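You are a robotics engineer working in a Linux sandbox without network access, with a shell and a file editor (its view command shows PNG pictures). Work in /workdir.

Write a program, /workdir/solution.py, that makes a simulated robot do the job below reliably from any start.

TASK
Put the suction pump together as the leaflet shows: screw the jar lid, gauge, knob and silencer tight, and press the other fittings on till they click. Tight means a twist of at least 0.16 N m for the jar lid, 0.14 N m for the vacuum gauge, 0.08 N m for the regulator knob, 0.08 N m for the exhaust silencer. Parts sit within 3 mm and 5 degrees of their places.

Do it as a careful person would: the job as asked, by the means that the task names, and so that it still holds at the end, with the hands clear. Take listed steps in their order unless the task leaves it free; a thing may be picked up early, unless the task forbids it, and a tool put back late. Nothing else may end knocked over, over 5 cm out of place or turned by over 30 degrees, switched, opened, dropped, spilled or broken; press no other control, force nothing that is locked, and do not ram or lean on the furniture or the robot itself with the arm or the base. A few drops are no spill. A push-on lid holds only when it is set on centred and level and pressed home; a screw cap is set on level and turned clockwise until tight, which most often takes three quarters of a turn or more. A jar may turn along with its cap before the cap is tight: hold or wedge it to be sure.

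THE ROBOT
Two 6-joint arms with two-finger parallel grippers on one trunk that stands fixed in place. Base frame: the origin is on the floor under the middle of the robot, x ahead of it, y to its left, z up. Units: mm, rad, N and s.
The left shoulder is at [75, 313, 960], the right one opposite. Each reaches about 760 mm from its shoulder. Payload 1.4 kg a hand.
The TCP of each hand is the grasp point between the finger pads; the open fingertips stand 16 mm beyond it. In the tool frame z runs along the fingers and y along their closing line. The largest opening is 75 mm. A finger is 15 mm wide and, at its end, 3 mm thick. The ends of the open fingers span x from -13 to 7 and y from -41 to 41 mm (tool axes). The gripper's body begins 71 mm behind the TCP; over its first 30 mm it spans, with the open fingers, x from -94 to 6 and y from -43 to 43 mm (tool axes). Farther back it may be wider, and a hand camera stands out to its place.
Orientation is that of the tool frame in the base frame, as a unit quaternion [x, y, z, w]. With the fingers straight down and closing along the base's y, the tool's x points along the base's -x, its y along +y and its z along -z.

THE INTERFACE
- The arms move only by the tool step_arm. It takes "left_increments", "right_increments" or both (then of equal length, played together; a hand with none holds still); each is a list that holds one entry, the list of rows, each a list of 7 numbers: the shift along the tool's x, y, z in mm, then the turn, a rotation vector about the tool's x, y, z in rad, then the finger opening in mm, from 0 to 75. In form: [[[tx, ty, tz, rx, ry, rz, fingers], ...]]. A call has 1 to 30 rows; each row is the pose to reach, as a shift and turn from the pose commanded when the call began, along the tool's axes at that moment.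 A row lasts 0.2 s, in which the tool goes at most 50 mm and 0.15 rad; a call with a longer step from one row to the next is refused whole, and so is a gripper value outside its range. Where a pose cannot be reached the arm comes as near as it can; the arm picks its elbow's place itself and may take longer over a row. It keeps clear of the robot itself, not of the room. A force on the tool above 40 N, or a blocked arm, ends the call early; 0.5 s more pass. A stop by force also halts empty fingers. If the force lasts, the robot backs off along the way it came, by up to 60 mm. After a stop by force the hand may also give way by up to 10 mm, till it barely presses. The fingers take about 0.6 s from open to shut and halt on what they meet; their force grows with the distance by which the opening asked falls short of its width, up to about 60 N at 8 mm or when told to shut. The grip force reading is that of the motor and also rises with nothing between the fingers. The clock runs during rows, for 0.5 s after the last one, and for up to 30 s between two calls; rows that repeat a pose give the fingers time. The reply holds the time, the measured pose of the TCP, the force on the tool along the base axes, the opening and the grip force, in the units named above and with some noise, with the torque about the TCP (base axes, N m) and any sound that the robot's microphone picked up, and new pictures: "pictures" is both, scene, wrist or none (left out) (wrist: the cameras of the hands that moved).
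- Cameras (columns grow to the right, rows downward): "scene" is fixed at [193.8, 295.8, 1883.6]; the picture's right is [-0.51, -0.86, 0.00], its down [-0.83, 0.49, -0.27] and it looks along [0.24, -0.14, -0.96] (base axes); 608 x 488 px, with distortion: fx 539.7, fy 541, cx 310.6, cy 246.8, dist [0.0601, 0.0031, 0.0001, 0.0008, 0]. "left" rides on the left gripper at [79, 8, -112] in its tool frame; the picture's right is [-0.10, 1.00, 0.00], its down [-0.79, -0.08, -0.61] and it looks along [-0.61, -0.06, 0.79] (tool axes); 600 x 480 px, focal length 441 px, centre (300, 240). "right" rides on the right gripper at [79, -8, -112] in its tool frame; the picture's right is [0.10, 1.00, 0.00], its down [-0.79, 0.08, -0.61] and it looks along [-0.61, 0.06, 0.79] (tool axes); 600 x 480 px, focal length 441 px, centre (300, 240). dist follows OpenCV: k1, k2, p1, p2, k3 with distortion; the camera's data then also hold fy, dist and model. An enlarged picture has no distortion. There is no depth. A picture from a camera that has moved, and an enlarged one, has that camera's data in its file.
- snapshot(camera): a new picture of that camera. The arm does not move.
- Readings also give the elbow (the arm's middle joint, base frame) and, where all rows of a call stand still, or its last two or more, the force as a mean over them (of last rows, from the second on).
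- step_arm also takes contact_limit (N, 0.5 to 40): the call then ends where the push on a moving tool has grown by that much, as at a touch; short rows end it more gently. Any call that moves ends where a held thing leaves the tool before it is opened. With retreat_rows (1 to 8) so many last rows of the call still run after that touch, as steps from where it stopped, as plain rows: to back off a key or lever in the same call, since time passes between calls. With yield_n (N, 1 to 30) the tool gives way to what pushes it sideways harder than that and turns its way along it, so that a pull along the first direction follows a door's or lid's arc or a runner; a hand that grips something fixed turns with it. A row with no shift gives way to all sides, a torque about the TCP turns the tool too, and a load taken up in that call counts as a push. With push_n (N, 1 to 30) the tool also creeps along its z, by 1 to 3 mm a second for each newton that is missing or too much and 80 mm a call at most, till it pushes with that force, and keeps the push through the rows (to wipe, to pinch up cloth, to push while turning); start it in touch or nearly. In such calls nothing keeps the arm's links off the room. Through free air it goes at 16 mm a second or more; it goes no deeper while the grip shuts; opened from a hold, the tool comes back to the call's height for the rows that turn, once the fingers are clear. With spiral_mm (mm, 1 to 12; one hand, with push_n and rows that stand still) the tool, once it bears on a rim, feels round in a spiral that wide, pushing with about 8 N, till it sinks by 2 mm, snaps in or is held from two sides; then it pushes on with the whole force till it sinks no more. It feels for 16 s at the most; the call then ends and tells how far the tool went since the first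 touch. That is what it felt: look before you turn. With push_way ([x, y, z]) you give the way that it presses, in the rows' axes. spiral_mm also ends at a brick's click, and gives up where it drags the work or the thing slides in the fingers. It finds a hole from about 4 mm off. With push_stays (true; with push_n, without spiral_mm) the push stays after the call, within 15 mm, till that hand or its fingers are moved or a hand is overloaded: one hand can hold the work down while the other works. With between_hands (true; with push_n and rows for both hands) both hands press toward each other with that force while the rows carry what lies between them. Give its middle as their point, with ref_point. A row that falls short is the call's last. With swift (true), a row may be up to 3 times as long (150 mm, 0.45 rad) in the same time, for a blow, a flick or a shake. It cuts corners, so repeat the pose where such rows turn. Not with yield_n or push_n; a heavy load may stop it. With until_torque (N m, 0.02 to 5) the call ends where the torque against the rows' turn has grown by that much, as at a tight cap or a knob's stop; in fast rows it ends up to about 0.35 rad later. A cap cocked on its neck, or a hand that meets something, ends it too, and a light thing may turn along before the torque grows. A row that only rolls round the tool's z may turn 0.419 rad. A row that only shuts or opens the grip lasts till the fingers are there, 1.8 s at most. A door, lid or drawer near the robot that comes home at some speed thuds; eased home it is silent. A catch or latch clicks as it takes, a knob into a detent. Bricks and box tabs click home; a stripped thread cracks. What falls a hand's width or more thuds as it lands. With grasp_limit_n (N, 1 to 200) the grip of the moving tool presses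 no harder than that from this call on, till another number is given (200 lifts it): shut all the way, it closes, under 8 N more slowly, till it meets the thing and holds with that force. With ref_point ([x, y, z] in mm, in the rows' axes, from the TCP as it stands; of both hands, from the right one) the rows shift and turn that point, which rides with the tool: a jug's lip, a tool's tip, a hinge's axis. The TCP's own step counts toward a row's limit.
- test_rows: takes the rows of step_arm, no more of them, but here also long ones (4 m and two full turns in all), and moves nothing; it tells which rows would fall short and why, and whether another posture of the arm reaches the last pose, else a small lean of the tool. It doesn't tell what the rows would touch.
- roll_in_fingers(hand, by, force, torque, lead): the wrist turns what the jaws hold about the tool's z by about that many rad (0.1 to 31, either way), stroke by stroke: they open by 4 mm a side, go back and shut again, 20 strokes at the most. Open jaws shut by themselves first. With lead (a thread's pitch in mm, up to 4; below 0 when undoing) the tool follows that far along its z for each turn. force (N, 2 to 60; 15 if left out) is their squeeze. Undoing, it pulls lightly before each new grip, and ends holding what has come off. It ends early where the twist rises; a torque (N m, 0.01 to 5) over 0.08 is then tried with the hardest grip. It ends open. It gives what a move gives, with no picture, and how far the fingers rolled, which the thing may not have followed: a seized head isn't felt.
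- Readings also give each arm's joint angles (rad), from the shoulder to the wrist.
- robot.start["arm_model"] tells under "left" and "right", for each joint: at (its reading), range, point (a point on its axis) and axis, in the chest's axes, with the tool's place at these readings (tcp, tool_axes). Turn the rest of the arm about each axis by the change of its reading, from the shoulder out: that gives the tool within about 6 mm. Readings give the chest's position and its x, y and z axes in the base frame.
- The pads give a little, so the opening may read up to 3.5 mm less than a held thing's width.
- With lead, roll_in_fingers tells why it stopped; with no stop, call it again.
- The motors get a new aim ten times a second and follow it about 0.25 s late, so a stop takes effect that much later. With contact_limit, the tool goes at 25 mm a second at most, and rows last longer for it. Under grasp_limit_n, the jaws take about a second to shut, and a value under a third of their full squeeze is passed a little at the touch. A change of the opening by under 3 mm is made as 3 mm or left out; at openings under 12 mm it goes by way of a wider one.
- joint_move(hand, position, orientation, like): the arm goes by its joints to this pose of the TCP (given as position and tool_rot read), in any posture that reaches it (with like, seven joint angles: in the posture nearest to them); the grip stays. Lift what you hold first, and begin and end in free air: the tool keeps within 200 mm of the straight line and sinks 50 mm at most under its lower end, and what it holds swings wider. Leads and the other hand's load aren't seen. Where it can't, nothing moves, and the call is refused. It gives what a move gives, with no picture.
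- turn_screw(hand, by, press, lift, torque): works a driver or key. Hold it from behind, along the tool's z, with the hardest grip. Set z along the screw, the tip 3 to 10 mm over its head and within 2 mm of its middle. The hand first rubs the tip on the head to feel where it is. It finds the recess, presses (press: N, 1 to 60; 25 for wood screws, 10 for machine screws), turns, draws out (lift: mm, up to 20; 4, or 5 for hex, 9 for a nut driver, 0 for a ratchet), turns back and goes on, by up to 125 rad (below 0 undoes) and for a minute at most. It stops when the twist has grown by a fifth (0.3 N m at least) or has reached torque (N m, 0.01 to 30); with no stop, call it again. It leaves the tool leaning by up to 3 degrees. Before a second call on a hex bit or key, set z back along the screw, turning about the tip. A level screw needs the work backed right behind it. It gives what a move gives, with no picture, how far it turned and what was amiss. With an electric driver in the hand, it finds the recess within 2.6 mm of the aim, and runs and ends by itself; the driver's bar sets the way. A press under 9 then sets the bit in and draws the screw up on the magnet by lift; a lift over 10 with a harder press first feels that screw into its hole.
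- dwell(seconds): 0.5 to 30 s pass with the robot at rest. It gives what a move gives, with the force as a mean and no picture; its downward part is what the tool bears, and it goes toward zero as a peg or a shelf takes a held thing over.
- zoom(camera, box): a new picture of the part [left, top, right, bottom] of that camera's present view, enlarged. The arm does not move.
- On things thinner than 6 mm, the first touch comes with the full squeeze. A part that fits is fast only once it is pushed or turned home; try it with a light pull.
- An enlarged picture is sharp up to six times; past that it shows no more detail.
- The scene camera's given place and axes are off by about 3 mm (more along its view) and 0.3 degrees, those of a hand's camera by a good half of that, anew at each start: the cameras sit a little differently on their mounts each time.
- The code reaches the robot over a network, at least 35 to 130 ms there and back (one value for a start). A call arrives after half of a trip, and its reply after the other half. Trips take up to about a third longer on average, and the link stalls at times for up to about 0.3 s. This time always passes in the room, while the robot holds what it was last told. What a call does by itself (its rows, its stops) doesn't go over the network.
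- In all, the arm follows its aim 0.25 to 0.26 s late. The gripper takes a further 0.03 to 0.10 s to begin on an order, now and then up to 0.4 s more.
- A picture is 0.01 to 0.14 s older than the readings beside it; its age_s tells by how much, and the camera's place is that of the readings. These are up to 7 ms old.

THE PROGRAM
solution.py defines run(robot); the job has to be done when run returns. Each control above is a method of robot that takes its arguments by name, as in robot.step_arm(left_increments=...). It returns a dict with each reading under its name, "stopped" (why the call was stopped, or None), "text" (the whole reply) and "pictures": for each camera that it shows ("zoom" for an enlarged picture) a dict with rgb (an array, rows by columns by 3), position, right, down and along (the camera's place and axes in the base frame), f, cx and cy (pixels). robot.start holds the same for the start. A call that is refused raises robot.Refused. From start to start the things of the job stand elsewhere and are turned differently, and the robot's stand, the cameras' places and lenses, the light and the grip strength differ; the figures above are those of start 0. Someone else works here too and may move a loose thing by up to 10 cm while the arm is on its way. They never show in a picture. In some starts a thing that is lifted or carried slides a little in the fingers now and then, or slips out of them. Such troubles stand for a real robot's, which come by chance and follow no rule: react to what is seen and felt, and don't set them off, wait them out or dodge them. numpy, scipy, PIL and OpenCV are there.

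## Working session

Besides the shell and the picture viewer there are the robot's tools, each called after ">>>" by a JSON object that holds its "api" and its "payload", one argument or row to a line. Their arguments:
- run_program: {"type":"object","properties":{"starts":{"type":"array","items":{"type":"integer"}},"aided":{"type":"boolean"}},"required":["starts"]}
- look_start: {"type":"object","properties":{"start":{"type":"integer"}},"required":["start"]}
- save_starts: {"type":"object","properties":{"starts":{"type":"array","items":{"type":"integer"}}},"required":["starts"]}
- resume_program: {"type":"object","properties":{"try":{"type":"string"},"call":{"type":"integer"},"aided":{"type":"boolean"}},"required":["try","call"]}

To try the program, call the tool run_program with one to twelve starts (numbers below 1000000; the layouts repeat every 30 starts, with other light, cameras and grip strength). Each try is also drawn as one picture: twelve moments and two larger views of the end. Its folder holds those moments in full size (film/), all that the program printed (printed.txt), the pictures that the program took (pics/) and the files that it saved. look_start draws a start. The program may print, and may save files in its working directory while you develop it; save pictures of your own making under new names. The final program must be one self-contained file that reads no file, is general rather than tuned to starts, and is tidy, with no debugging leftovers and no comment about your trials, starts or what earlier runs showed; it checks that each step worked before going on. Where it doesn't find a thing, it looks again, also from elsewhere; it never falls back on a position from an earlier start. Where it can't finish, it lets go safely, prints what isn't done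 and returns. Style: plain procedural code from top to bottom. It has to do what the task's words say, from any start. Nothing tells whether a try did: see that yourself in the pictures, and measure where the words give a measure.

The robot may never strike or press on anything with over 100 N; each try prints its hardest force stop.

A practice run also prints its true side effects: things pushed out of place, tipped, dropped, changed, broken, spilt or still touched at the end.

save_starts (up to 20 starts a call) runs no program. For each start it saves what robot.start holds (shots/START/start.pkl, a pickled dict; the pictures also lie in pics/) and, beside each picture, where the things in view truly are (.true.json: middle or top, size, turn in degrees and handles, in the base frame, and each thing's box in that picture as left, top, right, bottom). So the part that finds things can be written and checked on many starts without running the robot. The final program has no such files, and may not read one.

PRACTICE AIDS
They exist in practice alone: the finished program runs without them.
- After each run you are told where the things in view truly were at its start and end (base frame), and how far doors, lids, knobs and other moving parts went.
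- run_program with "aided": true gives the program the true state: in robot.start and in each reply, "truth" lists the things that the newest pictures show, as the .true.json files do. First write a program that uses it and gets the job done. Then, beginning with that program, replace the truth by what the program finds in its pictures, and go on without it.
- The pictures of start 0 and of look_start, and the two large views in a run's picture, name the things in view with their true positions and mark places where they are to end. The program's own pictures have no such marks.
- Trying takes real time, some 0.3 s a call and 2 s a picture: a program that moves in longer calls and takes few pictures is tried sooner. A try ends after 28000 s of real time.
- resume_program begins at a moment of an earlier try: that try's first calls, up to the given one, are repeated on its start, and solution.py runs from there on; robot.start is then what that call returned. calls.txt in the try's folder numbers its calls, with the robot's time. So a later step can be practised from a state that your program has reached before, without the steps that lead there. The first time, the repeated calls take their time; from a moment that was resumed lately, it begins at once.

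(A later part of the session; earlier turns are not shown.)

```bash
cd /workdir; cat dev/h.py; cat dev/wrap.py; cat dev/ed.py; cat dev/mk.sh; cat dev/q.sh; grep -n "def work_area" -A16 src/*.py
```

```text
"""dev harness: exec all src files into the caller's namespace"""
import glob,pickle,sys,time,os
for _f in sorted(glob.glob('/workdir/src/*.py')): exec(compile(open(_f).read(),_f,'exec'))
np.set_printoptions(precision=2,suppress=True,linewidth=200)
from PIL import Image
LONG={'pump':'pump unit','jar':'collection jar','cage':'float cage','ball':'float ball','gasket':'jar gasket','holster':'wand holster','wand':'suction wand','lid':'jar lid','elbow':'patient elbow','filter':'bacteria filter','pipe':'link pipe','gauge':'vacuum gauge','knob':'regulator knob','silencer':'exhaust silencer','handle':'carrying handle','jar tray':'jar tray','fittings tray':'fittings tray','leaflet':'suction pump leaflet'}
CN='BARE TEAL CREAM DARK BLUE BRASS WHITE GREY GLASS RED ORANGE YELLOW GREEN PURPLE SKY BRONZE STEEL BLACK CASE SLATE'.split()
def hcat(ims):
    h=max(i.shape[0] for i in ims)
    return np.hstack([np.pad(i,((0,h-i.shape[0]),(0,3),(0,0))) for i in ims])
def vcat(ims):
    h=max(i.shape[1] for i in ims)
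    return np.vstack([np.pad(i,((0,3),(0,h-i.shape[1]),(0,0))) for i in ims])
def grid(ims,cols): return vcat([hcat(ims[i:i+cols]) for i in range(0,len(ims),cols)])
def show(im,name='/workdir/v/a.png'): Image.fromarray(im).save(name)
def drawn(view,names=None,scale=1,box=None,fingers=False,spacing=3):
    im=np.clip(255*(np.maximum(view['image'],0)/170)**0.75,0,255).astype(np.uint8)
    o=np.zeros(2)
    if box is not None:
        cx,cy,r=box;o=np.rint([cx-r,cy-r]);r=int(r)
        im=cv2.warpAffine(im,np.array([[1,0,-o[0]],[0,1,-o[1]]],float),(2*r,2*r))
    im=cv2.resize(im,None,fx=scale,fy=scale,interpolation=cv2.INTER_CUBIC)
    C=inverse(camera_pose(view))
    ls=[outline(view,SHAPES[n],C@pose_of(n,view),solids_in(view,[n]),spacing) for n in (world['things'] if names is None else names) if n in world['things']]
    if fingers: ls.append(outline(view,view['fingers'],inverse(mount(view['hand'])),[],4,False))
    for l in ls:
        for u in ((l['uv']-o+0.5)*scale).astype(int):
            if 0<=u[0]<im.shape[1]-1 and 0<=u[1]<im.shape[0]-1:
                im[u[1],u[0]]=(255,0,255)
                if scale>1.9: im[u[1]:u[1]+2,u[0]:u[0]+2]=(255,0,255)
    return im
def crop(view,name,size=300,names=None,pad=1.15):
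    P=apply(inverse(camera_pose(view))@pose_of(name,view),SHAPES[name]['middle']);u=project(view,P);r=int(np.clip(pad*SHAPES[name]['radius']*view['f']/max(P[2],30),25,300))
    return drawn(view,[name] if names is None else names,size/2/r,(u[0],u[1],r))
def truth_pose(t,name):
    R=rot_z(np.radians(t['yaw']));p=np.array(t['centre'])-R@SHAPES[name]['middle'];p[2]=t['foot_top_z'][0]
    return pose(R,p)
def blank():
    world.clear();world['things']={};world['wall']=900
    for h in HANDS: arms[h]=dict(hand=h,calibration=np.zeros(len(CALIBRATION_SPREAD)),gain=np.ones(3,np.float32),error=np.zeros(6),lag=np.zeros(6),levers=np.zeros(6),q=np.array([-.7,-.15,1.9,1.4,1.57,0]),opening=75)
def load009(st):
    truth,out=pickle.load(open(f'/workdir/runs/009_start{st}/z.pkl','rb'))
    blank();views=[]
    for h,T,r in out:
        q=np.delete(r[h+'_joint angles'],2);a=arms[h]
        a['lag']=np.clip(a['lag']+(q-a['q'])/.003,-1,1);a['q']=q;a['levers']=weight_levers(h,q);a['opening']=r[h+'_opening']
        views.append(make_view(h,r['pictures'][h]))
    for h in HANDS: balance_colours(h,[v for v in views if v['hand']==h])
    return truth,views
def load011(st):
    truth,out=pickle.load(open(f'/workdir/runs/011_start{st}/z.pkl','rb'))
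    blank();views=[]
    for h,T,r,n,z in out:
        q=np.delete(r[h+'_joint angles'],2);a=arms[h]
        a['lag']=np.clip(a['lag']+(q-a['q'])/.003,-1,1);a['q']=q;a['levers']=weight_levers(h,q);a['opening']=r[h+'_opening']
        views.append(make_view(h,r['pictures'][h]));views[-1].update(target=n,zoom=z,opening=a['opening'],cam={k:v for k,v in r['pictures'][h].items() if k!='rgb'})
    for h in HANDS: balance_colours(h,[v for v in views if v['hand']==h])
    return truth,views
def report(views):
    for h in HANDS:
        c=arms[h]['calibration'];k=np.array([1,1,1,1e3,1e3,1e3])
        print('   ',(c[OFFSET]*1e3).round(),(c[PLAY]*1e3).round(1),(c[MOUNT]*k).round(1),(c[ROOT]*k).round()[:5],(c[SAG][1:5]*1e3).round(),'err',(np.std([v['error'] for v in views if v['hand']==h],0)*1e3).round(1))
def zoomed(v):
    z=v['zoom'];s=z['f']/v['f'];c=np.array([z['cx'],z['cy']])-.5;h,w=z['rgb'].shape[:2]
    M=np.array([[s,0,c[0]-s*v['c'][0]],[0,s,c[1]-s*v['c'][1]]])
    return {**v,'f':z['f'],'c':c,'error':v['error'].copy(),'image':cv2.GaussianBlur(z['rgb'].astype(np.float32),(0,0),0.7)*arms[v['hand']]['gain'],'clear':cv2.warpAffine(v['clear'].astype(np.uint8),M,(w,h))>0}

def loadcal(st,tag='cal'):
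    truth,views=load011(st) if st in (0,2,6,10) else load009(st)
    w,a,errs=pickle.load(open(f'/workdir/dev/{tag}{st}.pkl','rb'));world.update(w);arms.update(a)
    for v,e in zip(views,errs): v['error']=e
    return truth,views
def savecal(st,views,tag='cal'): pickle.dump((world,arms,[v['error'] for v in views]),open(f'/workdir/dev/{tag}{st}.pkl','wb'))
STARTS=(0,2,6,10,1,3,4,5,7,8,9,11,13,15,18)
ORDER=('ball','gasket','lid','knob','wand','silencer','elbow','pipe','jar','holster','cage','filter','gauge','handle')
def versus(truth,n):
    t=truth[LONG[n]];tray='jar tray' if t['centre'][1]>100 else 'fittings tray';G=truth_pose(truth[tray],tray)@inverse(pose_of(tray))
    T=G@pose_of(n);d=apply(T,SHAPES[n]['middle'])-t['centre']
    return d,np.degrees(tilt(T))-t.get('tilt',0),np.degrees(wrapped(heading(T)-np.radians(t['yaw']),KINDS[n]['period'])) if KINDS[n]['period'] else 0
def loadraw(st):
    f=sorted(glob.glob(f'/workdir/runs/01[45]_start{st}/z.pkl')+glob.glob(f'/workdir/data/scan{st}.pkl'))[-1]
    truth,raw=pickle.load(open(f,'rb'));blank();views=[];world.update({'unseen top':900,'random':np.random.default_rng(0),'heard':''})
    for h,a,p in raw:
        arms[h].update(a);arms[h]['opening']=float(a['opening']);views.append(make_view(h,p))
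    for h in HANDS: balance_colours(h,[v for v in views if v['hand']==h]);arms[h].update(q=PARKED.copy(),grip=75)
    return truth,views
RAWS=(0,1,2,3,4,7,8,9,11,13)
def loadworld(st,tag):
    truth,views=loadraw(st)
    w,a,errs=pickle.load(open(f'/workdir/dev/{tag}{st}.pkl','rb'));world.update(w);arms.update(a)
    for v,e in zip(views,errs): v['error']=e
    return truth,views
def loadrun(run,last=80,first=0):
    """views of a run's snapshots, rebuilt from its log (and pics in older runs)"""
    import json
    d=glob.glob(f'/workdir/runs/{run}*')[0];M,log=pickle.load(open(d+'/log.pkl','rb'));blank();views=[];truth={}
    world.update({'unseen top':900,'random':np.random.default_rng(0),'heard':'','fitted':[]})
    js={f:json.load(open(f)) for f in sorted(glob.glob(d+'/pics/*t.json'))}
    for n,(name,kw,r) in log.items():
        if n>last: break
        for t in r.get('truth',[]): truth[t['name']]=t
        if name!='snapshot': take_in(r)
        elif n>=first:
            h=kw['camera'];p=(forward(h,arms[h]['q'])@CAMERA_MOUNT[h])[:3,3]
            if 'pictures' in r: pic=r['pictures'][h]
            else:
                f=min(js,key=lambda f:length(js[f]['position']-p))
                if length(js[f]['position']-p)>8: continue
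                pic={**js[f],'rgb':np.array(Image.open(f[:-4]+'png'))[...,:3]}
            views.append(make_view(h,pic));views[-1]['n']=n
    for h in HANDS: balance_colours(h,[v for v in views if v['hand']==h]);arms[h].update(q=PARKED.copy(),grip=75)
    return truth,views
def at_call(run,first,last):
    """state of the last checkpoint up to call first, and the views taken in calls first..last"""
    d=glob.glob(f'/workdir/runs/{run}*')[0];M,log=pickle.load(open(d+'/log.pkl','rb'))
    k=max(n for n in (int(f.split('cp_')[1][:-4]) for f in glob.glob(d+'/cp_*.pkl')) if n<=first)
    (w,a),_,truth=pickle.load(open(f'{d}/cp_{k}.pkl','rb'));world.clear();world.update(w);arms.update(a);views=[]
    for n in range(k+1,last+1):
        name,kw,r=log[n]
        for t in r.get('truth',[]): truth[t['name']]=t
        if name!='snapshot': take_in(r)
        elif n>=first: views.append(make_view(kw['camera'],{**r['pictures'][kw['camera']],'rgb':np.array(Image.open(f'{d}/snap_{n}.png'))}));views[-1]['n']=n
    return truth,views
def slim(v): return {**{k:x for k,x in v.items() if k not in('image','clear','fingers')},'mean':v['image'].mean((0,1),dtype=float)}
def fat(v,d):
    if 'image' in v: return {**v,'image':v['image'].astype(np.float32)}
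    a=arms[v['hand']];o=a['opening'];a['opening']=v['opening']
    w=make_view(v['hand'],dict(rgb=np.array(Image.open(f"{d}/snap_{v['n']}.png")),f=v['f'],cx=0,cy=0));a['opening']=o
    w=make_view2(v,w);w['image']*=(v['mean']/w['image'].mean((0,1),dtype=float)).astype(np.float32);return w
def make_view2(v,w):
    w={**w,**v};hidden=np.zeros(w['image'].shape[:2],np.uint8)
    for quad in project(w,apply(inverse(mount(w['hand'])),w['fingers']['quads'])): cv2.fillPoly(hidden,[np.rint(quad).astype(np.int32)],1)
    w['clear']=cv2.dilate(hidden,np.ones((9,9),np.uint8))==0;return w
"""dev wrapper: exec after h.py. Proxy logs all calls; checkpoints; diagnostics."""
import json,copy,traceback
class Proxy:
    def __init__(s,robot): s.r=robot;s.start=robot.start;s.Refused=robot.Refused;s.n=0;s.log={};s.t=robot.start.get('t',0);s.real=0;s.last=robot.start;s.truth={t['name']:t for t in robot.start.get('truth',[])};s.fresh=set()
    def __getattr__(s,name):
        def call(**kw):
            t0=time.time();s.n+=1
            r=getattr(s.r,name)(**kw);s.real+=time.time()-t0;s.t=r.get('t',s.t)
            if 'truth' in r: s.fresh={t['name'] for t in r['truth']}
            for t in r.get('truth',[]): s.truth[t['name']]=t
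            s.log[s.n]=(name,kw,dict(r))
            if name=='snapshot':
                p=r['pictures'][kw['camera']];Image.fromarray(p['rgb']).save(f'snap_{s.n}.png',compress_level=1)
                s.log[s.n][2]['pictures']={kw['camera']:{k:v for k,v in p.items() if k!='rgb'}}
            if name!='snapshot':
                s.last=r
                x=[l[:110] for l in r['text'].splitlines() if 'torque grew' not in l and not l.startswith(('left_','right_','head ','chest','t:','stops so far','left joints','right joints'))]
                if x: say('TEXT',*x)
            return r
        return call
def say(*a): print('%4.0f #%d'%(world['robot'].t,world['robot'].n),*a,flush=True)
def state(): return copy.deepcopy(({k:v for k,v in world.items() if k not in('robot','views')},arms))
def checkpoint():
    R=world['robot'];pickle.dump((state(),R.n,R.truth),open(f'cp_{R.n}.pkl','wb'))
def restore(robot,path):
    (w,a),n,truth=pickle.load(open(path,'rb'));world.update(w);arms.update(a);world.setdefault('wall',pose_of('jar tray')[1,3]+290);world['robot']=robot;robot.n=n;robot.truth={**truth,**robot.truth}
LOOKS={};MOVES=[];NOW=[None]
def off_truth(n):
    tr=world['robot'].truth
    if n is None or LONG[n] not in world['robot'].fresh or n not in world['things']: return ''
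    ref=min(LANDMARKS,key=lambda l:length(middle_of(l)-middle_of(n)))
    if LONG[ref] not in tr: return ''
    t=tr[LONG[n]];G=truth_pose(tr[LONG[ref]],ref);G[2,3]=TABLE_Z;T=G@inverse(pose_of(ref))@pose_of(n)
    return 'd%s tilt %.0f/%s'%((apply(T,SHAPES[n]['middle'])-t['centre']).round().astype(int),np.degrees(tilt(T)),t.get('tilt'))
def wrap(name,after=None,before=None):
    f=globals()[name]
    def g(*a,**k):
        x=before(*a,**k) if before else None
        r=f(*a,**k)
        if after: after(r,x,*a,**k)
        return r
    globals()[name]=g
SUP={}
wrap('snap',lambda v,x,h:v.update(n=world['robot'].n,opening=arms[h]['opening']))
wrap('fit',lambda r,x,*a,**k:SUP.update(r))
def _looked(view,before,hand):
    n=world['robot'].n;m=held_by(hand)
    LOOKS[n]=(slim(view),before,state(),NOW[0],copy.deepcopy(world['robot'].truth))
    say('look',hand[0],'pump %.2f/%d'%SUP['pump'],*(['held %.2f/%d'%SUP[m]] if m else []),off_truth(NOW[0]),'e%d'%(1e3*np.abs(view['error']).max()))
wrap('look',_looked,lambda *a:state())
def _drove(r,x,hand,commands,*_,**o):
    a=arms[hand];MOVES.append(dict(n=world['robot'].n,hand=hand,q0=x[0],c0=x[1],q=a['q'].copy(),c=a['command'].copy(),push=a['push'].copy(),rows=len(commands),by=sys._getframe(2).f_code.co_name))
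wrap('drive',_drove,lambda hand,*a,**k:(arms[hand]['q'].copy(),arms[hand]['command'].copy()))
def _miss(hand,goal,point,weights):
    o=pose(None,apply(inverse(goal),point));return difference(goal@o,tool_pose(arms[hand])@o)
wrap('trim',lambda r,x,*a:say('trim',x[0][:3].round(1),'->',_miss(*a)[:3].round(1),'%.1fdeg'%np.degrees(length(_miss(*a)[3:5])),world['robot'].n-x[1]),lambda *a:(_miss(*a),world['robot'].n))
COUNT={}
def _adv(name):
    COUNT.setdefault(name+'t',world['robot'].t);checkpoint()
    assert world['robot'].t-COUNT[name+'t']<900,'abort'
    NOW[0]=name;say('==',name,parent_of(name) if name in world['things'] else 'MISSING')
wrap('advance',None,_adv)
_assemble=assemble
def assemble(name):
    COUNT.pop(name+'t',None)
    try: _assemble(name)
    except AssertionError:
        print('x: ABORTED')
        empty_hands()
wrap('tow_pump',lambda r,x:say('TEXT towed',middle_of('pump').round(),world['robot'].truth.get('pump unit',{}).get('centre')),lambda:(checkpoint(),NOW.__setitem__(0,'pump')))
wrap('choose_grasp',lambda r,x,n,*a:say('grasp',r[0],r[1][0],round(np.degrees(LEANS[r[1][1]])),r[1][2],r[2]))
wrap('shows_on_seat',lambda r,x,n,v:print('   seat',n,'%.2f'%SUP[n][0],'' if r else 'NO',off_truth(n)))
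wrap('plan_strokes',lambda r,x,n:say('strokes',r[0],round(np.degrees(LEANS[r[1][1]])),round(np.degrees(r[2]))))
wrap('take',lambda r,x,h,n,i:say('took',arms[h]['opening'],x),lambda h,n,i:'%.2f/%d '%SUP[n]+off_truth(n))
wrap('lead_in',lambda r,x,h,n,*a:say('lead_in',r,offset_of(n).round(1),'F',arms[h]['force'].round()))
wrap('bear',lambda r,x,h,f,*a:say('bear',int(f),offset_of(NOW[0]).round(1) if held_by(h) else '','%.1fdeg'%np.degrees(tilt(pose_of(NOW[0]))) if held_by(h) else '','F',arms[h]['force'].round()))
wrap('turn',lambda r,x,h,n,T,an,*a,**k:k.get('swift') or say('turn',r,'%.0f/%.0f'%(np.degrees(-heading(tool_pose(arms[h])@inverse(T)))%360,np.degrees(an[-1])),'Mz',world['robot'].last[h+'_moment'][2],'grip',world['robot'].last[h+'_grip_force']))
BEST=[]
wrap('best_of',lambda r,x,n,*a:BEST.append((r,SUP[n][1],middle_of(n)[2])))
wrap('lift',lambda r,x,h,*a:say('lifted %.0f'%(tool_pose(arms[h])[2,3]-x),*a),lambda h,*a:tool_pose(arms[h])[2,3])
wrap('tray_comes_along',lambda r,x,h,n,T:say('TEXT' if r else 'along','ALONG' if r else '',*['%.2f/%d@%.0f'%b for b in BEST[-2:]]))
def _surveyed(r,x):
    tr=world['robot'].truth;pickle.dump(([slim(v) for v in r],state(),tr),open('survey.pkl','wb'))
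    say('survey',[n for n in PARTS if n not in world['things']],[(n,np.r_[versus(tr,n)].round().tolist()) for n in PARTS if tr and n in world['things'] and LONG[n] in tr and (length(versus(tr,n)[0])>5 or abs(versus(tr,n)[1])>4 or abs(versus(tr,n)[2])>6)])
wrap('survey',_surveyed)
def _found(r,x,name,views):
    if True:
        R=world['robot'];pickle.dump((name,[slim(v) for v in views],x,R.truth),open(f'find_{R.n}.pkl','wb'))
        t=R.truth.get(LONG[name],{});say('found',r,len(views),off_truth(name),t.get('centre'),t.get('tilt'))
wrap('find_again',_found,lambda *a,**k:state())
def dropping(names):
    """practice only: open the fingers part of the way to the seat"""
    f=put_on;left=set(names);rng=np.random.default_rng(1)
    def g(hand,name,seat):
        if name not in left: return f(hand,name,seat)
        left.remove(name);a=true_joints(hand);way=np.array([a]+route(hand,joints_at(hand,tool_over(name,seat,JOBS[name]['entry']+22))))
        way=np.vstack([np.linspace(u,v,10) for u,v in zip(way,way[1:])]);way=way[1:2+int(rng.uniform(0.1,0.75)*len(way))]
        drive(hand,commands_along(hand,way,38,0));set_grip(hand,min(arms[hand]['opening']+25,75));lose(name);raise Setback('TEST DROP')
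    globals()['put_on']=g
def dump():
    pickle.dump(LOOKS,open('looks.pkl','wb'));pickle.dump((MOVES,world['robot'].log),open('log.pkl','wb'))
_run=run
def dev_run(robot,body=None):
    robot=Proxy(robot);sys.stdout=open('o.txt','w');t0=time.time()
    try: (body or _run)(robot)
    except Exception: print('\n'.join(l for l in traceback.format_exc().splitlines() if l.strip(' ~^') and '<string>' not in l)[-500:])
    say('end; real %.0f in calls %.0f'%(time.time()-t0,robot.real));dump();sys.stdout.flush()
def resume(path,names):
    def body(robot):
        restore(robot,glob.glob('/workdir/runs/%s*/cp_%s.pkl'%tuple(path.split(':')))[0])
        for name in names: assemble(name)
    return lambda robot:dev_run(robot,body)
run=dev_run
"""tiny edit helper: with F('d') as f: f.sub(a,b); f.fn('name',text)"""
import glob,re
class F:
    def __init__(s,k): s.p=glob.glob(f'/workdir/src/{k}_*.py')[0] if '/' not in k else k;s.s=open(s.p).read()
    def __enter__(s): return s
    def __exit__(s,t,*a):
        if t is None: open(s.p,'w').write(s.s)
    def sub(s,a,b,n=1):
        assert s.s.count(a)==n,(s.s.count(a),a);s.s=s.s.replace(a,b)
    def fn(s,name,text):
        m=re.search(r'^def %s\(.*?(?=\n\n\n|\n*\Z)'%name,s.s,re.S|re.M);assert m,name
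        s.s=s.s[:m.start()]+text.strip('\n')+s.s[m.end():] if text else s.s[:m.start()]+s.s[m.end():].lstrip('\n')
# mk.sh dev|final|inline [extra code]
cd /workdir
parts() { (cd src; cat a_*.py b_*.py b2_*.py c_*.py c2_*.py d_*.py e_*.py f_*.py g_*.py h_*.py); }
if [ "$1" = final ]; then parts > solution.py
elif [ "$1" = inline ]; then (parts; grep -v '^for _f in' dev/h.py; cat dev/wrap.py; printf "$2\n") > solution.py
else printf "exec(open('/workdir/dev/h.py').read());exec(open('/workdir/dev/wrap.py').read())\n$2\n" > solution.py; fi
# q.sh RUN: only the lines with something unusual
cd /workdir; python dev/s.py $@ | cut -c1-900 | sed 's/ seat 0\.[0-9]* d\[[ 012-]*\] tilt 0\/[0123]$//; s/ <stopped in row[^>]*left the tool[^>]*> ![^!]*!/ SLIP/g; s/ 20N <snap> 2[0-9]N\| <snap> 20N\| <snap>\| 20N 2[78]N$\| 19N$//; s/ 20N 25N 30N 34N 38N/ 38N/g' | grep -v '^[0-9]*s #[0-9]* [a-z]*:\( [lr][0-9/-]*\(([a-z ]*)\)\?\( [LR]#[0-9]*\)*\)* in[-0-9]*\( st:[lr0-9/-]* T\(5[3-6]\|7[0-4]\|21[3-8]\)[0-9] T[0-9]*\)\?$'
src/c_vision.py:379:def work_area(points, border):
src/c_vision.py-380-    """Whether points lie among the trays and the pump, or within a border beside or behind them."""
src/c_vision.py-381-    corners = np.concatenate([apply(pose_of(name), SHAPES[name]["corners"]) for name in LANDMARKS])[:, :2]
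src/c_vision.py-382-    ways = circle(1, 48)[:, :2]
src/c_vision.py-383-    limits = (corners @ ways.T).max(0) + border * np.clip(1.2 + ways[:, 0], 0, 1)
src/c_vision.py-384-    inside = (points[..., :2] @ ways.T < limits).all(-1)
src/c_vision.py-385-    if "leaflet" in world["things"]:
src/c_vision.py-386-        local = apply(inverse(pose_of("leaflet")), points)
src/c_vision.py-387-        inside &= (np.abs(local[..., 0]) > 215) | (local[..., 1] < -100)
src/c_vision.py-388-    return inside
src/c_vision.py-389-
src/c_vision.py-390-
src/c_vision.py-391-def resting_pose(name, R, place):
src/c_vision.py-392-    """A thing's pose when it lies turned by R with its middle over a place."""
src/c_vision.py-393-    solid = SHAPES[name]
src/c_vision.py-394-    height = floor_height(np.r_[place[:2], 0]) - (solid["corners"] @ R[2]).min() if name in PARTS else TABLE_Z
src/c_vision.py-395-    return pose(R, np.r_[place[:2] - (R @ solid["middle"])[:2], height])
```

```bash
cd /workdir; cat src/c_vision.py
```

```text
# ---------------------------------------------------------------- what is known about the scene

world = {}
arms = {}

# Each arm's calibration: its joints' offsets, play and sag, the camera's place on the hand, the arm's on the trunk.
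OFFSET, PLAY, SAG, MOUNT, ROOT = (slice(6 * k, 6 * k + 6) for k in range(5))
CALIBRATION_SPREAD = np.array([0.006, 0.015, 0.02, 0.06, 0.04, 0.06] + [0.002] * 6 + [1e-6, 0.003, 0.004, 0.012, 0.012, 0.003]
                              + [2.5] * 3 + [0.003] * 3 + [12, 6, 4, 0.005, 0.012, 1e-6])
JOINT_SPREAD = np.array([0.003, 0.002, 0.002, 0.003, 0.003, 0.004])


def root_error(hand):
    root = pose(None, shoulder(hand))
    return nudged(root, arms[hand]["calibration"][ROOT]) @ inverse(root)


def mount(hand):
    return nudged(CAMERA_MOUNT[hand], arms[hand]["calibration"][MOUNT])


def weight_levers(hand, q):
    """The lever of the gripper's weight about each joint, in metres."""
    T, hinges, axes = chain(hand, q)
    return -np.cross(axes, hinges[5] + 60 * T[:3, 2] - hinges)[:, 2] / 1000


def joint_error(state):
    """True less read joint angles, for an arm as it stands or as it stood for a picture."""
    calibration = arms[state["hand"]]["calibration"]
    return calibration[OFFSET] + calibration[PLAY] * state["lag"] + calibration[SAG] * state["levers"] + state["error"]


def tool_pose(state):
    return root_error(state["hand"]) @ forward(state["hand"], state["q"] + joint_error(state))


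def camera_pose(state):
    return tool_pose(state) @ mount(state["hand"])


def put(name, T, parent=None):
    """Notes a thing's pose in the base frame, or in the frame of the hand or thing that carries it."""
    world["things"][name] = {"pose": T, "parent": parent}


def parent_of(name):
    return world["things"][name]["parent"] if name in world["things"] else None


def pose_of(name, view=None):
    if name is None:
        return np.eye(4)
    if name in HANDS:
        return tool_pose(view if view is not None and view["hand"] == name else arms[name])
    return pose_of(parent_of(name), view) @ world["things"][name]["pose"]


def middle_of(name):
    return apply(pose_of(name), SHAPES[name]["middle"])


def pass_to(name, parent):
    put(name, inverse(pose_of(parent)) @ pose_of(name), parent)


def floor_height(points):
    """The height of the table, tray floor or pump under each point."""
    height = np.full(np.shape(points)[:-1], TABLE_Z)
    for name, k in (("jar tray", 0), ("jar tray", 3), ("fittings tray", 0), ("pump", 0), ("pump", 1)):
        if name in world["things"]:
            box = SHAPES[name]["bulk"][k]
            over = (np.abs(apply(inverse(pose_of(name)), points) - box[:3])[..., :2] < box[3:5]).all(-1)
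            height = np.where(over, TABLE_Z + box[2] + box[5], height)
    return height


# ---------------------------------------------------------------- pictures and outlines


def colour_features(rgb):
    logs = np.log(rgb + 12)
    return np.stack([logs[..., 0] - logs[..., 1], logs[..., 2] - logs[..., 1], logs.mean(-1)], -1)


def likeness(features, colour, slack):
    """How well balanced pixel colours suit a colour class, from 0 to 1."""
    model = COLOURS[colour].astype(np.float32)
    return 1 / (1 + (((features - model[..., :3]) ** 2 / (model[..., 3:] ** 2 + slack ** 2)).sum(-1) / 9) ** 2)


def project(view, points):
    return points[..., :2] / np.maximum(points[..., 2:], 1) * view["f"] + view["c"]


def sample(layer, uv, outside=0):
    """Values of a picture-sized layer at the nearest pixels."""
    u, v = np.rint(uv[..., 0]).astype(int), np.rint(uv[..., 1]).astype(int)
    rows, columns = layer.shape[:2]
    inside = (u >= 3) & (v >= 3) & (u < columns - 3) & (v < rows - 3)
    return np.where(inside, layer[np.clip(v, 0, rows - 1), np.clip(u, 0, columns - 1)], outside)


def make_view(hand, picture):
    arm = arms[hand]
    view = {key: np.copy(arm[key]) for key in ("q", "lag", "levers")}
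    view.update(hand=hand, error=np.zeros(6), f=picture["f"], c=np.array([picture["cx"], picture["cy"]]) - 0.5,
                fingers=hand_shape(max(arm["opening"], 0)),
                image=cv2.GaussianBlur(picture["rgb"].astype(np.float32), (0, 0), 0.7) * arm["gain"])
    hidden = np.zeros(view["image"].shape[:2], np.uint8)
    for quad in project(view, apply(inverse(mount(hand)), view["fingers"]["quads"])):
        cv2.fillPoly(hidden, [np.rint(quad).astype(np.int32)], 1)
    view["clear"] = cv2.dilate(hidden, np.ones((9, 9), np.uint8)) == 0
    return view


def copies(views):
    """The views again, for a fit that is to leave their cameras' places as they are."""
    return [{**view, "error": view["error"].copy()} for view in views]


def balance_colours(hand, views):
    """Scales a camera's colours so that the lit table reads as a neutral 100."""
    grid = np.stack(np.meshgrid(np.arange(320, 720, 8), np.arange(-500, 600, 8), [TABLE_Z]), -1).reshape(-1, 3)
    pixels = []
    for view in views:
        uv = project(view, apply(inverse(camera_pose(view)), grid))
        u, v = np.rint(uv[sample(view["clear"], uv, False)]).astype(int).T
        pixels.append(view["image"][v, u])
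    pixels = np.concatenate(pixels)
    features = colour_features(pixels)
    kept = (np.abs(features[:, :2]).max(1) < 0.28) & (features[:, 2] > np.percentile(features[:, 2], 40))
    for reach in (0.1, 0.06, 0.04):
        kept &= np.linalg.norm(features[:, :2] - np.median(features[kept, :2], 0), axis=1) < reach
    gain = (100 / np.percentile(pixels[kept], 60, axis=0)).astype(np.float32)
    arms[hand]["gain"] = arms[hand]["gain"] * gain
    for view in views:
        view["image"] *= gain


def solids_in(view, without=()):
    """The known things as (shape, pose) in a view's camera frame."""
    to_camera = inverse(camera_pose(view))
    solids = [(SHAPES[name], to_camera @ pose_of(name, view)) for name in world["things"] if name not in without]
    other = OTHER[view["hand"]]
    return solids + ([(hand_shape(arms[other]["opening"]), to_camera @ pose_of(other))] if held_by(other) else [])


def cast(solids, rays):
    """Depth, colour class and surface normal of what each ray meets first; near ties go to the first solid."""
    depth, colour, normal = np.full(len(rays), 1e9), np.full(len(rays), BARE), np.zeros((len(rays), 3))
    directions = unit(rays)
    for number, (solid, T) in enumerate(solids):
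        near = np.flatnonzero(np.linalg.norm(np.cross(directions, apply(T, solid["middle"])), axis=1) < solid["radius"])
        if not len(near):
            continue
        quads, normals = apply(T, solid["quads"]), solid["normals"] @ T[:3, :3].T
        planes = (normals * quads[:, 0]).sum(1)
        for first, last in solid["groups"]:
            corners, chosen = quads[first:last].reshape(-1, 3), near
            if corners[:, 2].min() > 5:
                flat = corners[:, :2] / corners[:, 2:]
                chosen = near[((rays[near, :2] >= flat.min(0)) & (rays[near, :2] <= flat.max(0))).all(1)]
            if not len(chosen):
                continue
            faces = first + np.flatnonzero(planes[first:last] < 0)
            sides = np.cross(quads[faces], np.roll(quads[faces], -1, 1))
            within = rays[chosen] @ sides[:, 0].T <= 1e-9
            for k in (1, 2, 3):
                within &= rays[chosen] @ sides[:, k].T <= 1e-9
            ray, face = np.nonzero(within)
            ray, face = chosen[ray], faces[face]
            reach = planes[face] / ((normals[face] * rays[ray]).sum(1) - 1e-12) + 2.5 * (number > 0)
            order = np.argsort(-reach)
            order = order[(reach[order] > 5) & (reach[order] < depth[ray[order]])]
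            ray, face = ray[order], face[order]
            depth[ray], colour[ray], normal[ray] = reach[order], solid["colour"][face], normals[face]
    return depth, colour, normal


def outline(view, solid, T, others, spacing=3.0, masked=True):
    """Points on the visible edges of a shape at pose T in the camera frame, with the colours on their two sides."""
    facing = ((inverse(T)[:3, 3] - solid["quads"][:, 0]) * solid["normals"]).sum(1) > 0
    first, second = facing[solid["faces"]].T
    a, b = apply(T, solid["a"]), apply(T, solid["b"])
    edge = np.flatnonzero(((first != second) | (first & second & solid["sharp"])) & (a[:, 2] > 20) & (b[:, 2] > 20))
    along = project(view, b[edge]) - project(view, a[edge])
    spans = np.minimum(np.linalg.norm(along, axis=1), 1500) + 1e-9
    ends = np.cumsum(spans)
    marks = np.arange(spacing / 2, spans.sum() - 1e-6, spacing)
    k = np.searchsorted(ends, marks)
    edge, share = edge[k], 1 - (ends[k] - marks) / spans[k]
    points = a[edge] + (b[edge] - a[edge]) * share[:, None]
    line = {"edge": edge, "share": share, "points": points, "uv": project(view, points),
            "out": unit(along[k, ::-1] * (-1, 1)) * np.where(first[edge], 1, -1)[:, None],
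            "face": np.where(first[edge], solid["faces"][edge, 0], solid["faces"][edge, 1])}
    kept = sample(view["clear"] | (not masked), line["uv"], False)
    line = {key: value[kept] for key, value in line.items()}
    rays = line["points"] / line["points"][:, 2:]
    rays[:, :2] += line["out"] * 1e-5
    depth, line["outer"], normal = cast([(solid, T)] + others, rays)
    line["inner"] = solid["colour"][line["face"]]
    up = camera_pose(view)[2, :3]
    slope = np.where(depth < 1e9, normal @ up, 1) - solid["normals"][line["face"]] @ T[:3, :3].T @ up
    kept = (depth > line["points"][:, 2] - 0.5) & ((line["inner"] != line["outer"]) | (np.abs(slope) > 0.5))
    return {key: value[kept] for key, value in line.items()}


def edge_candidates(view, line, reach):
    """Offsets of picture edges across each outline point, weighted by contrast and by the colours beside them."""
    steps = np.arange(-reach - 3, reach + 4)
    profile = 0
    for aside in (-1.3, 0, 1.3):
        uv = (line["uv"] + aside * line["out"][:, ::-1] * (1, -1))[:, None] + line["out"][:, None] * steps[:, None]
        profile = profile + cv2.remap(view["image"], uv.astype(np.float32), None, cv2.INTER_LINEAR,
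                                      borderMode=cv2.BORDER_REPLICATE) / 3
    slope = np.linalg.norm(profile[:, 3:-1] - profile[:, 1:-3], axis=2)
    before, here, after = slope[:, :-2], slope[:, 1:-1], slope[:, 2:]
    peak = (here >= before) & (here > after)
    offsets = steps[3:-3] + np.where(peak, (before - after) / (2 * (before + after - 2 * here) - 1e-9), 0)
    contrast = here / (profile[:, 3:-3].mean(2) + 20)
    features = colour_features(profile)
    inner, outer = (likeness(features, line[side][:, None], 0.025) for side in ("inner", "outer"))
    suits = np.maximum(inner[:, :-6], inner[:, 1:-5]) * (0.3 + 0.7 * np.maximum(outer[:, 5:-1], outer[:, 6:]))
    return offsets, peak * suits * contrast ** 3 / (contrast ** 3 + 0.11 ** 3)


# ---------------------------------------------------------------- fitting shapes to pictures

RESTING = (100, 100, 0.3, 0.004, 0.004, 1.0)
LEANING = (10, 10, 2, 0.04, 0.04, 0.3)
TUMBLED = (10, 10, 10, 0.3, 0.3, 0.5)
STANDING = (30, 30, 0.05, 0.0002, 0.0002, 0.1)
SETTLED = (2.0, 2.0, 0.05, 0.0002, 0.0002, 0.015)
FIXED = (0.01, 0.01, 0.01, 0.0001, 0.0001, 0.0001)
WIDEST = (40, 24, 15, 9, 5, 3, 1.6, 1)
WIDE, MEDIUM, NARROW = WIDEST[1:], WIDEST[3:], WIDEST[5:]
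SCATTERED = (16, 1.6, 1)


def leverage(points, pulls, axes, origin):
    """How the edge offsets change with a shift along given axes and a turn about them at an origin."""
    return np.c_[pulls @ axes, np.cross(points - origin, pulls) @ axes]


def sensitivities(view, name, line, calibrate):
    """For each unknown that moves this outline in this view, how it does so."""
    hand, camera, inside = view["hand"], camera_pose(view), line["points"]
    pulls = np.c_[line["out"], -(line["out"] * inside[:, :2]).sum(1) / inside[:, 2]] * view["f"] / inside[:, 2:]
    points, pulls = apply(camera, inside), pulls @ camera[:3, :3].T
    effects = {}
    while name in world["things"]:
        effects[name] = leverage(points, pulls, pose_of(parent_of(name), view)[:3, :3],
                                 apply(pose_of(name, view), SHAPES[name]["middle"]))
        name = parent_of(name)
    _, hinges, axes = chain(hand, view["q"] + joint_error(view))
    joints = -(np.cross(points[:, None] - apply(root_error(hand), hinges), pulls[:, None]) * axes).sum(2) * (name != hand)
    effects[id(view["error"])] = joints
    if calibrate:
        effects[hand] = np.c_[joints, joints * view["lag"], joints * view["levers"],
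                              -leverage(points, pulls, tool_pose(view)[:3, :3], camera[:3, 3]),
                              -leverage(points, pulls, np.eye(3), shoulder(hand)) * (name != hand)]
    return effects


def edge_pulls(block, step, blur):
    """How strongly each picture edge draws the points of an outline, once the unknowns have changed by a step."""
    moved = block["effect"] @ step[block["slot"]]
    return block["weights"] * np.exp(-0.5 * ((block["offsets"] - moved[:, None]) / blur) ** 2)


def improved(blocks, stiffness, present, step, blurs):
    """The step of the unknowns that the edges draw toward, from a first guess."""
    for blur in blurs:
        normal, right = np.diag(stiffness), -stiffness * present
        for block in blocks:
            slot, effect, pulls = block["slot"], block["effect"], edge_pulls(block, step, blur)
            total = pulls.sum(1) + 1e-9
            trust = total / (total + 0.2) / (1 + 0.5 * blur ** 2)
            normal[np.ix_(slot, slot)] += effect.T @ (effect * trust[:, None])
            right[slot] += effect.T @ (trust * (pulls * block["offsets"]).sum(1) / total)
        step = np.linalg.solve(normal, right)
    return step


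def best_step(blocks, stiffness, present):
    """Improves the most promising of many random steps, so that a shadow's edge isn't taken for a thing's."""
    steps = 2 * world["random"].normal(size=(3000, len(present))) / np.sqrt(stiffness) - present
    promise = 0
    for block in blocks:
        response = np.log(0.03 + cv2.GaussianBlur(block["weights"], (17, 1), 2.5))
        width = response.shape[1]
        moved = np.rint(block["effect"] @ steps[:, block["slot"]].T).astype(int) + width // 2
        promise += np.take_along_axis(response, np.clip(moved, 0, width - 1), 1).sum(0)
    steps = [improved(blocks, stiffness, present, step, (3, 3, 2, 2, 1.6, 1.6, 1, 1)) for step in steps[np.argsort(-promise)[:120]]]
    steps += [improved(blocks, stiffness, present, 0 * present, np.repeat(WIDEST[k:], 4)) for k in (2, 3, 4, 5)]
    merits = [sum(np.log(0.2 + edge_pulls(block, step, 1).max(1)).sum() for block in blocks) for step in steps]
    return steps[np.argmax(merits - 0.4 * (present + steps) ** 2 @ stiffness)]


def fit(views, spreads, blurs=MEDIUM, calibrate=False, steady=False):
    """Moves the named things, each within its spread, and the cameras until outlines and pictures agree.

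    Returns for each thing the share of its outline that the pictures bear out, and the number of points in view.
    """
    if not views:
        return {name: (0, 0) for name in spreads}
    priors = {**spreads, **{id(view["error"]): JOINT_SPREAD / (8 if steady else 1) for view in views}}
    values = {**{name: np.zeros(6) for name in spreads}, **{id(view["error"]): view["error"] for view in views}}
    if calibrate:
        priors.update({hand: CALIBRATION_SPREAD for hand in HANDS})
        values.update({hand: arms[hand]["calibration"] for hand in HANDS})
    ends = np.cumsum([len(spread) for spread in priors.values()])
    slots = {key: np.arange(end - len(priors[key]), end) for key, end in zip(priors, ends)}
    stiffness = 1 / np.concatenate(list(priors.values())) ** 2
    begun = {name: world["things"][name]["pose"] @ pose(None, SHAPES[name]["middle"]) for name in spreads}
    origin = np.concatenate([values[key] for key in priors]) * steady
    for blur in blurs:
        blocks = []
        for view in views:
            to_camera = inverse(camera_pose(view))
            lines = {name: outline(view, SHAPES[name], to_camera @ pose_of(name, view), solids_in(view, [name]),
                                   3 if name in PARTS else 5 + blur / 2) for name in spreads}
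            if calibrate:
                line = outline(view, view["fingers"], inverse(mount(view["hand"])), [], 8, masked=False)
                tips = (apply(mount(view["hand"]), line["points"])[:, 2] > -30) & (line["outer"] != BLACK)
                lines[view["hand"]] = {key: value[tips] for key, value in line.items()}
            for name, line in lines.items():
                if len(line["uv"]) > 3:
                    effects = {key: effect for key, effect in sensitivities(view, name, line, calibrate).items() if key in slots}
                    offsets, weights = edge_candidates(view, line, int(2.2 * (min(blur, 4) if name in HANDS else blur) + 2))
                    blocks.append({"name": name, "slot": np.concatenate([slots[key] for key in effects]),
                                   "effect": np.hstack(list(effects.values())), "offsets": offsets, "weights": weights})
        present = np.concatenate([values[key] for key in priors]) - origin
        if blocks and blur == SCATTERED[0]:
            step = best_step(blocks, stiffness, present)
        else:
            step = improved(blocks, stiffness, present, 0 * present, [blur] * 5)
        for key, slot in slots.items():
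            values[key] += step[slot]
        for name, T in begun.items():
            moved = nudged(T, values[name])
            if name in PARTS and not KINDS[name]["period"]:
                moved[:3, :3] = T[:3, :3] if name == "ball" else swing(T[:3, 2], moved[:3, 2]) @ T[:3, :3]
            world["things"][name]["pose"] = moved @ pose(None, -SHAPES[name]["middle"])
    support = {name: np.concatenate([[]] + [edge_pulls(block, step, blur).max(1) for block in blocks if block["name"] == name])
               for name in spreads}
    return {name: (borne.sum() / (len(borne) + 3), len(borne)) for name, borne in support.items()}


# ---------------------------------------------------------------- searching for things


def unclaimed(view, without):
    """The pixels that neither the fingers nor known things cover."""
    mask = view["clear"].astype(np.uint8)
    for solid, T in solids_in(view, without):
        for first, last in solid["groups"]:
            corners = apply(T, solid["quads"][first:last, 0])
            if corners[:, 2].min() > 20:
                cv2.fillConvexPoly(mask, cv2.convexHull(np.rint(project(view, corners)).astype(np.int32)), 0)
    return mask


def evidence(view, name):
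    """For each colour of a thing, a picture that is positive where it shows, negative where not and 0 where hidden."""
    features = colour_features(cv2.GaussianBlur(view["image"], (0, 0), 1.2))
    open_to_view = unclaimed(view, TRAYS + (name,))
    ground = {colour: likeness(features, colour, 0.004) for colour in (BARE, TEAL)}
    layers = {}
    for colour in set(SHAPES[name]["colour"]):
        own = likeness(features, colour, 0.004)
        rival = sum(value for other, value in ground.items() if other != colour)
        layers[colour] = (own / (own + rival + 0.2) - 0.42) * open_to_view
    return layers


def work_area(points, border):
    """Whether points lie among the trays and the pump, or within a border beside or behind them."""
    corners = np.concatenate([apply(pose_of(name), SHAPES[name]["corners"]) for name in LANDMARKS])[:, :2]
    ways = circle(1, 48)[:, :2]
    limits = (corners @ ways.T).max(0) + border * np.clip(1.2 + ways[:, 0], 0, 1)
    inside = (points[..., :2] @ ways.T < limits).all(-1)
    if "leaflet" in world["things"]:
        local = apply(inverse(pose_of("leaflet")), points)
        inside &= (np.abs(local[..., 0]) > 215) | (local[..., 1] < -100)
    return inside


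def resting_pose(name, R, place):
    """A thing's pose when it lies turned by R with its middle over a place."""
    solid = SHAPES[name]
    height = floor_height(np.r_[place[:2], 0]) - (solid["corners"] @ R[2]).min() if name in PARTS else TABLE_Z
    return pose(R, np.r_[place[:2] - (R @ solid["middle"])[:2], height])


def telling_colour(name, R):
    """The first of a thing's telling colours that shows from above when it is turned by R."""
    solid = SHAPES[name]
    return max(KINDS[name]["colours"], key=lambda colour: (solid["normals"][solid["colour"] == colour] @ R[2]).max() > 0.3)


def coverage(view, layers, name, T, shifts):
    """For each shift of a thing from pose T, how much more its colours show within its outline than around it."""
    solid, to_camera = SHAPES[name], inverse(camera_pose(view))
    middle = apply(to_camera @ T, solid["middle"])
    span = np.linspace(-1.1, 1.1, 19) * solid["radius"] / middle[2]
    rays = np.stack(np.meshgrid(span, span, [0]), -1).reshape(-1, 3) + middle / middle[2]
    depth, colour, _ = cast([(solid, to_camera @ T)], rays)
    around = colour == BARE
    uv = project(view, rays * np.where(around, middle[2], depth)[:, None] + (shifts @ to_camera[:3, :3].T)[:, None])
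    within = sum(sample(layer, uv[:, colour == c]).sum(1) for c, layer in layers.items())
    return within - 0.5 * (~around).sum() * sample(layers[telling_colour(name, T[:3, :3])], uv[:, around][:, ::3]).mean(1)


def best_views(views, point, count):
    """The nearest views in which a point is not behind the fingers."""
    seen = [(view, apply(inverse(camera_pose(view)), point)) for view in views]
    seen = [(view, inside) for view, inside in seen if inside[2] > 50 and sample(view["clear"], project(view, inside), False)]
    return [view for view, inside in sorted(seen, key=lambda item: length(item[1]))[:count]]


def guesses(name, views):
    """Likely poses of a thing, best first, from where its colours lie in the views."""
    solid, kind = SHAPES[name], KINDS[name]
    layers = {id(view): evidence(view, name) for view in views}
    cells = np.stack(np.meshgrid(np.arange(130, 900, 5.0), np.arange(-620, 760, 5.0), [0]), -1)[:, :, 0]
    floor, allowed = (floor_height(cells), work_area(cells, 130)) if name in PARTS else (TABLE_Z, 1)
    span = np.linspace(-1, 1, 13) * (6 + 0.4 * solid["radius"])
    shifts = np.stack(np.meshgrid(span, span, [0]), -1).reshape(-1, 3)
    found = []
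    for R in kind["rests"]:
        colour = telling_colour(name, R)
        core = R @ solid["quads"][solid["colour"] == colour].mean((0, 1))
        cells[..., 2] = floor + core[2] - (solid["corners"] @ R[2]).min()
        votes = [sample(layers[id(view)][colour], project(view, apply(inverse(camera_pose(view)), cells))) for view in views]
        votes = (np.sum(votes, 0) - 0.4) / (np.count_nonzero(votes, 0) + 1)
        spot, around = (cv2.GaussianBlur(np.maximum(votes + 0.25, 0) ** 2, (0, 0), solid["radius"] / k) for k in (14, 5))
        votes = (spot - 0.7 * around) * allowed
        period = 2 * np.pi if R[2, 2] < 0.999 else kind["period"]
        yaws = np.linspace(0, period, int(period * min(solid["radius"], 70) / 12) + 1, endpoint=False)
        for _ in range(5 if colour == WHITE else 3):
            if votes.max() < 0.002:
                break
            peak = cells.reshape(-1, 3)[votes.argmax()].copy()
            votes[(np.linalg.norm((cells - peak)[..., :2], axis=2) < solid["radius"] + 10) | (votes < votes.max() / 8)] = 0
            near = best_views(views, peak, 4 if name in PARTS else 12)
            trials = [resting_pose(name, rot_z(yaw) @ R, peak - rot_z(yaw) @ (core - R @ solid["middle"])) for yaw in yaws]
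            scores = np.array([sum((coverage(view, layers[id(view)], name, T, shifts) for view in near), np.zeros(len(shifts)))
                               for T in trials]) / (len(near) + 1)
            best = scores.max(1)
            tops = np.flatnonzero((best >= np.roll(best, 1)) & (best >= np.roll(best, -1)) & (best > 0))
            found += [(best[k], shifted(trials[k], shifts[scores[k].argmax()])) for k in tops[np.argsort(-best[tops])[:2]]]
    return [T for score, T in sorted(found, key=lambda item: -item[0]) if score > 0.25 * max(score for score, _ in found)]


def best_of(name, poses, views, spread, blurs):
    """Fits a thing from each of several poses and keeps the best result. Returns how well that fits."""
    parent, results = parent_of(name), []
    for T in poses:
        put(name, inverse(pose_of(parent)) @ T, parent)
        share = fit(copies(views), {name: spread}, blurs, steady=True)[name][0]
        results.append((share, world["things"][name]["pose"]))
    share, T = max(results, key=lambda result: result[0])
    put(name, T, parent)
    return share


def locate(name, views):
    """Fits a loose part from about the right pose; it leans only if that fits better. Returns how well it fits."""
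    views = copies(best_views(views, middle_of(name), 4))
    share, count = fit(views, {name: RESTING}, steady=True)[name]
    resting = pose_of(name)
    leaning = fit(views, {name: LEANING}, NARROW, steady=True)[name][0] if len(views) > 1 and share > 0.15 else 0
    if leaning < share + (0 if name in ("pipe", "handle") else 0.12):
        put(name, resting)
    return max(share, leaning) * count / (count + 10)


def find(name, views):
    """Searches the views for a loose part that stands or lies flat, and notes where it is. Returns whether it was found."""
    world["things"].pop(name, None)
    results = []
    for T in guesses(name, views)[:12]:
        put(name, T)
        share = locate(name, views)
        T = world["things"].pop(name)["pose"]
        if clearance(np.c_[[apply(T, SHAPES[name]["middle"])], 0], TRAYS) > 5:
            results.append((share, T))
        if len(results) > 2 and max(share for share, _ in results) > KINDS[name]["proof"] + 0.15:
            break
    share, T = max(results, key=lambda item: item[0], default=(0, None))
    if share > KINDS[name]["proof"]:
        put(name, T)
    return name in world["things"]
```

```bash
cd /workdir; grep -n "handle" -A0 runs/043_start65/o.txt | head -20; awk '/== handle/{f=1} f' runs/043_start65/o.txt | head -50 | cut -c1-200
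```

```text
306:1352 #679 == handle None
--
312:1390 #689 == handle right
--
315:1404 #695 == handle None
--
318:handle: the handle doesn't show where it was
319:1416 #698 == handle None
--
323:1575 #776 == handle MISSING
--
326:1726 #842 == handle MISSING
--
328:1843 #901 == handle MISSING
--
331:1990 #967 == handle MISSING
--
333:Not fitted: handle
1352 #679 == handle None
1352 #679 grasp right 1 30 0 set down
1380 #682 look r pump 0.53/171 d[ 0  1 -1] tilt 3/3 e6
1386 #687 trim [-2.4 -0.1 -2.5] -> [-0.8  0.2 -1.4] 0.4deg 4
1388 #688 took 15.6 0.50/217 d[ 0  1 -1] tilt 3/3
1390 #689 lifted 44 45
1390 #689 == handle right
1397 #691 look r pump 0.62/205 held 0.44/69 d[ 1  2 -4] tilt 30/30 e6
1404 #695 TEXT heard: thud
1404 #695 == handle None
1404 #695 grasp left 0 30 12 None
1416 #698 look l pump 0.43/7 d[ -49 -132  782] tilt 30/88 e8
handle: the handle doesn't show where it was
1416 #698 == handle None
1440 #708 found False 4  [354.0, 120.0, 9.0] 88
1474 #718 found False 8  [354.0, 120.0, 9.0] 88
1575 #776 found False 36  [354.0, 120.0, 9.0] 88
1575 #776 == handle MISSING
1692 #834 found False 28  [354.0, 120.0, 9.0] 88
1726 #842 found False 32  [354.0, 120.0, 9.0] 88
1726 #842 == handle MISSING
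1843 #901 found False 28  [354.0, 120.0, 9.0] 88
1843 #901 == handle MISSING
1955 #959 found False 28  [354.0, 120.0, 9.0] 88
1990 #967 found False 32  [354.0, 120.0, 9.0] 88
1990 #967 == handle MISSING
2104 #1025 found False 28  [354.0, 120.0, 9.0] 88
Not fitted: handle
2104 #1025 end; real 2507 in calls 1900
```

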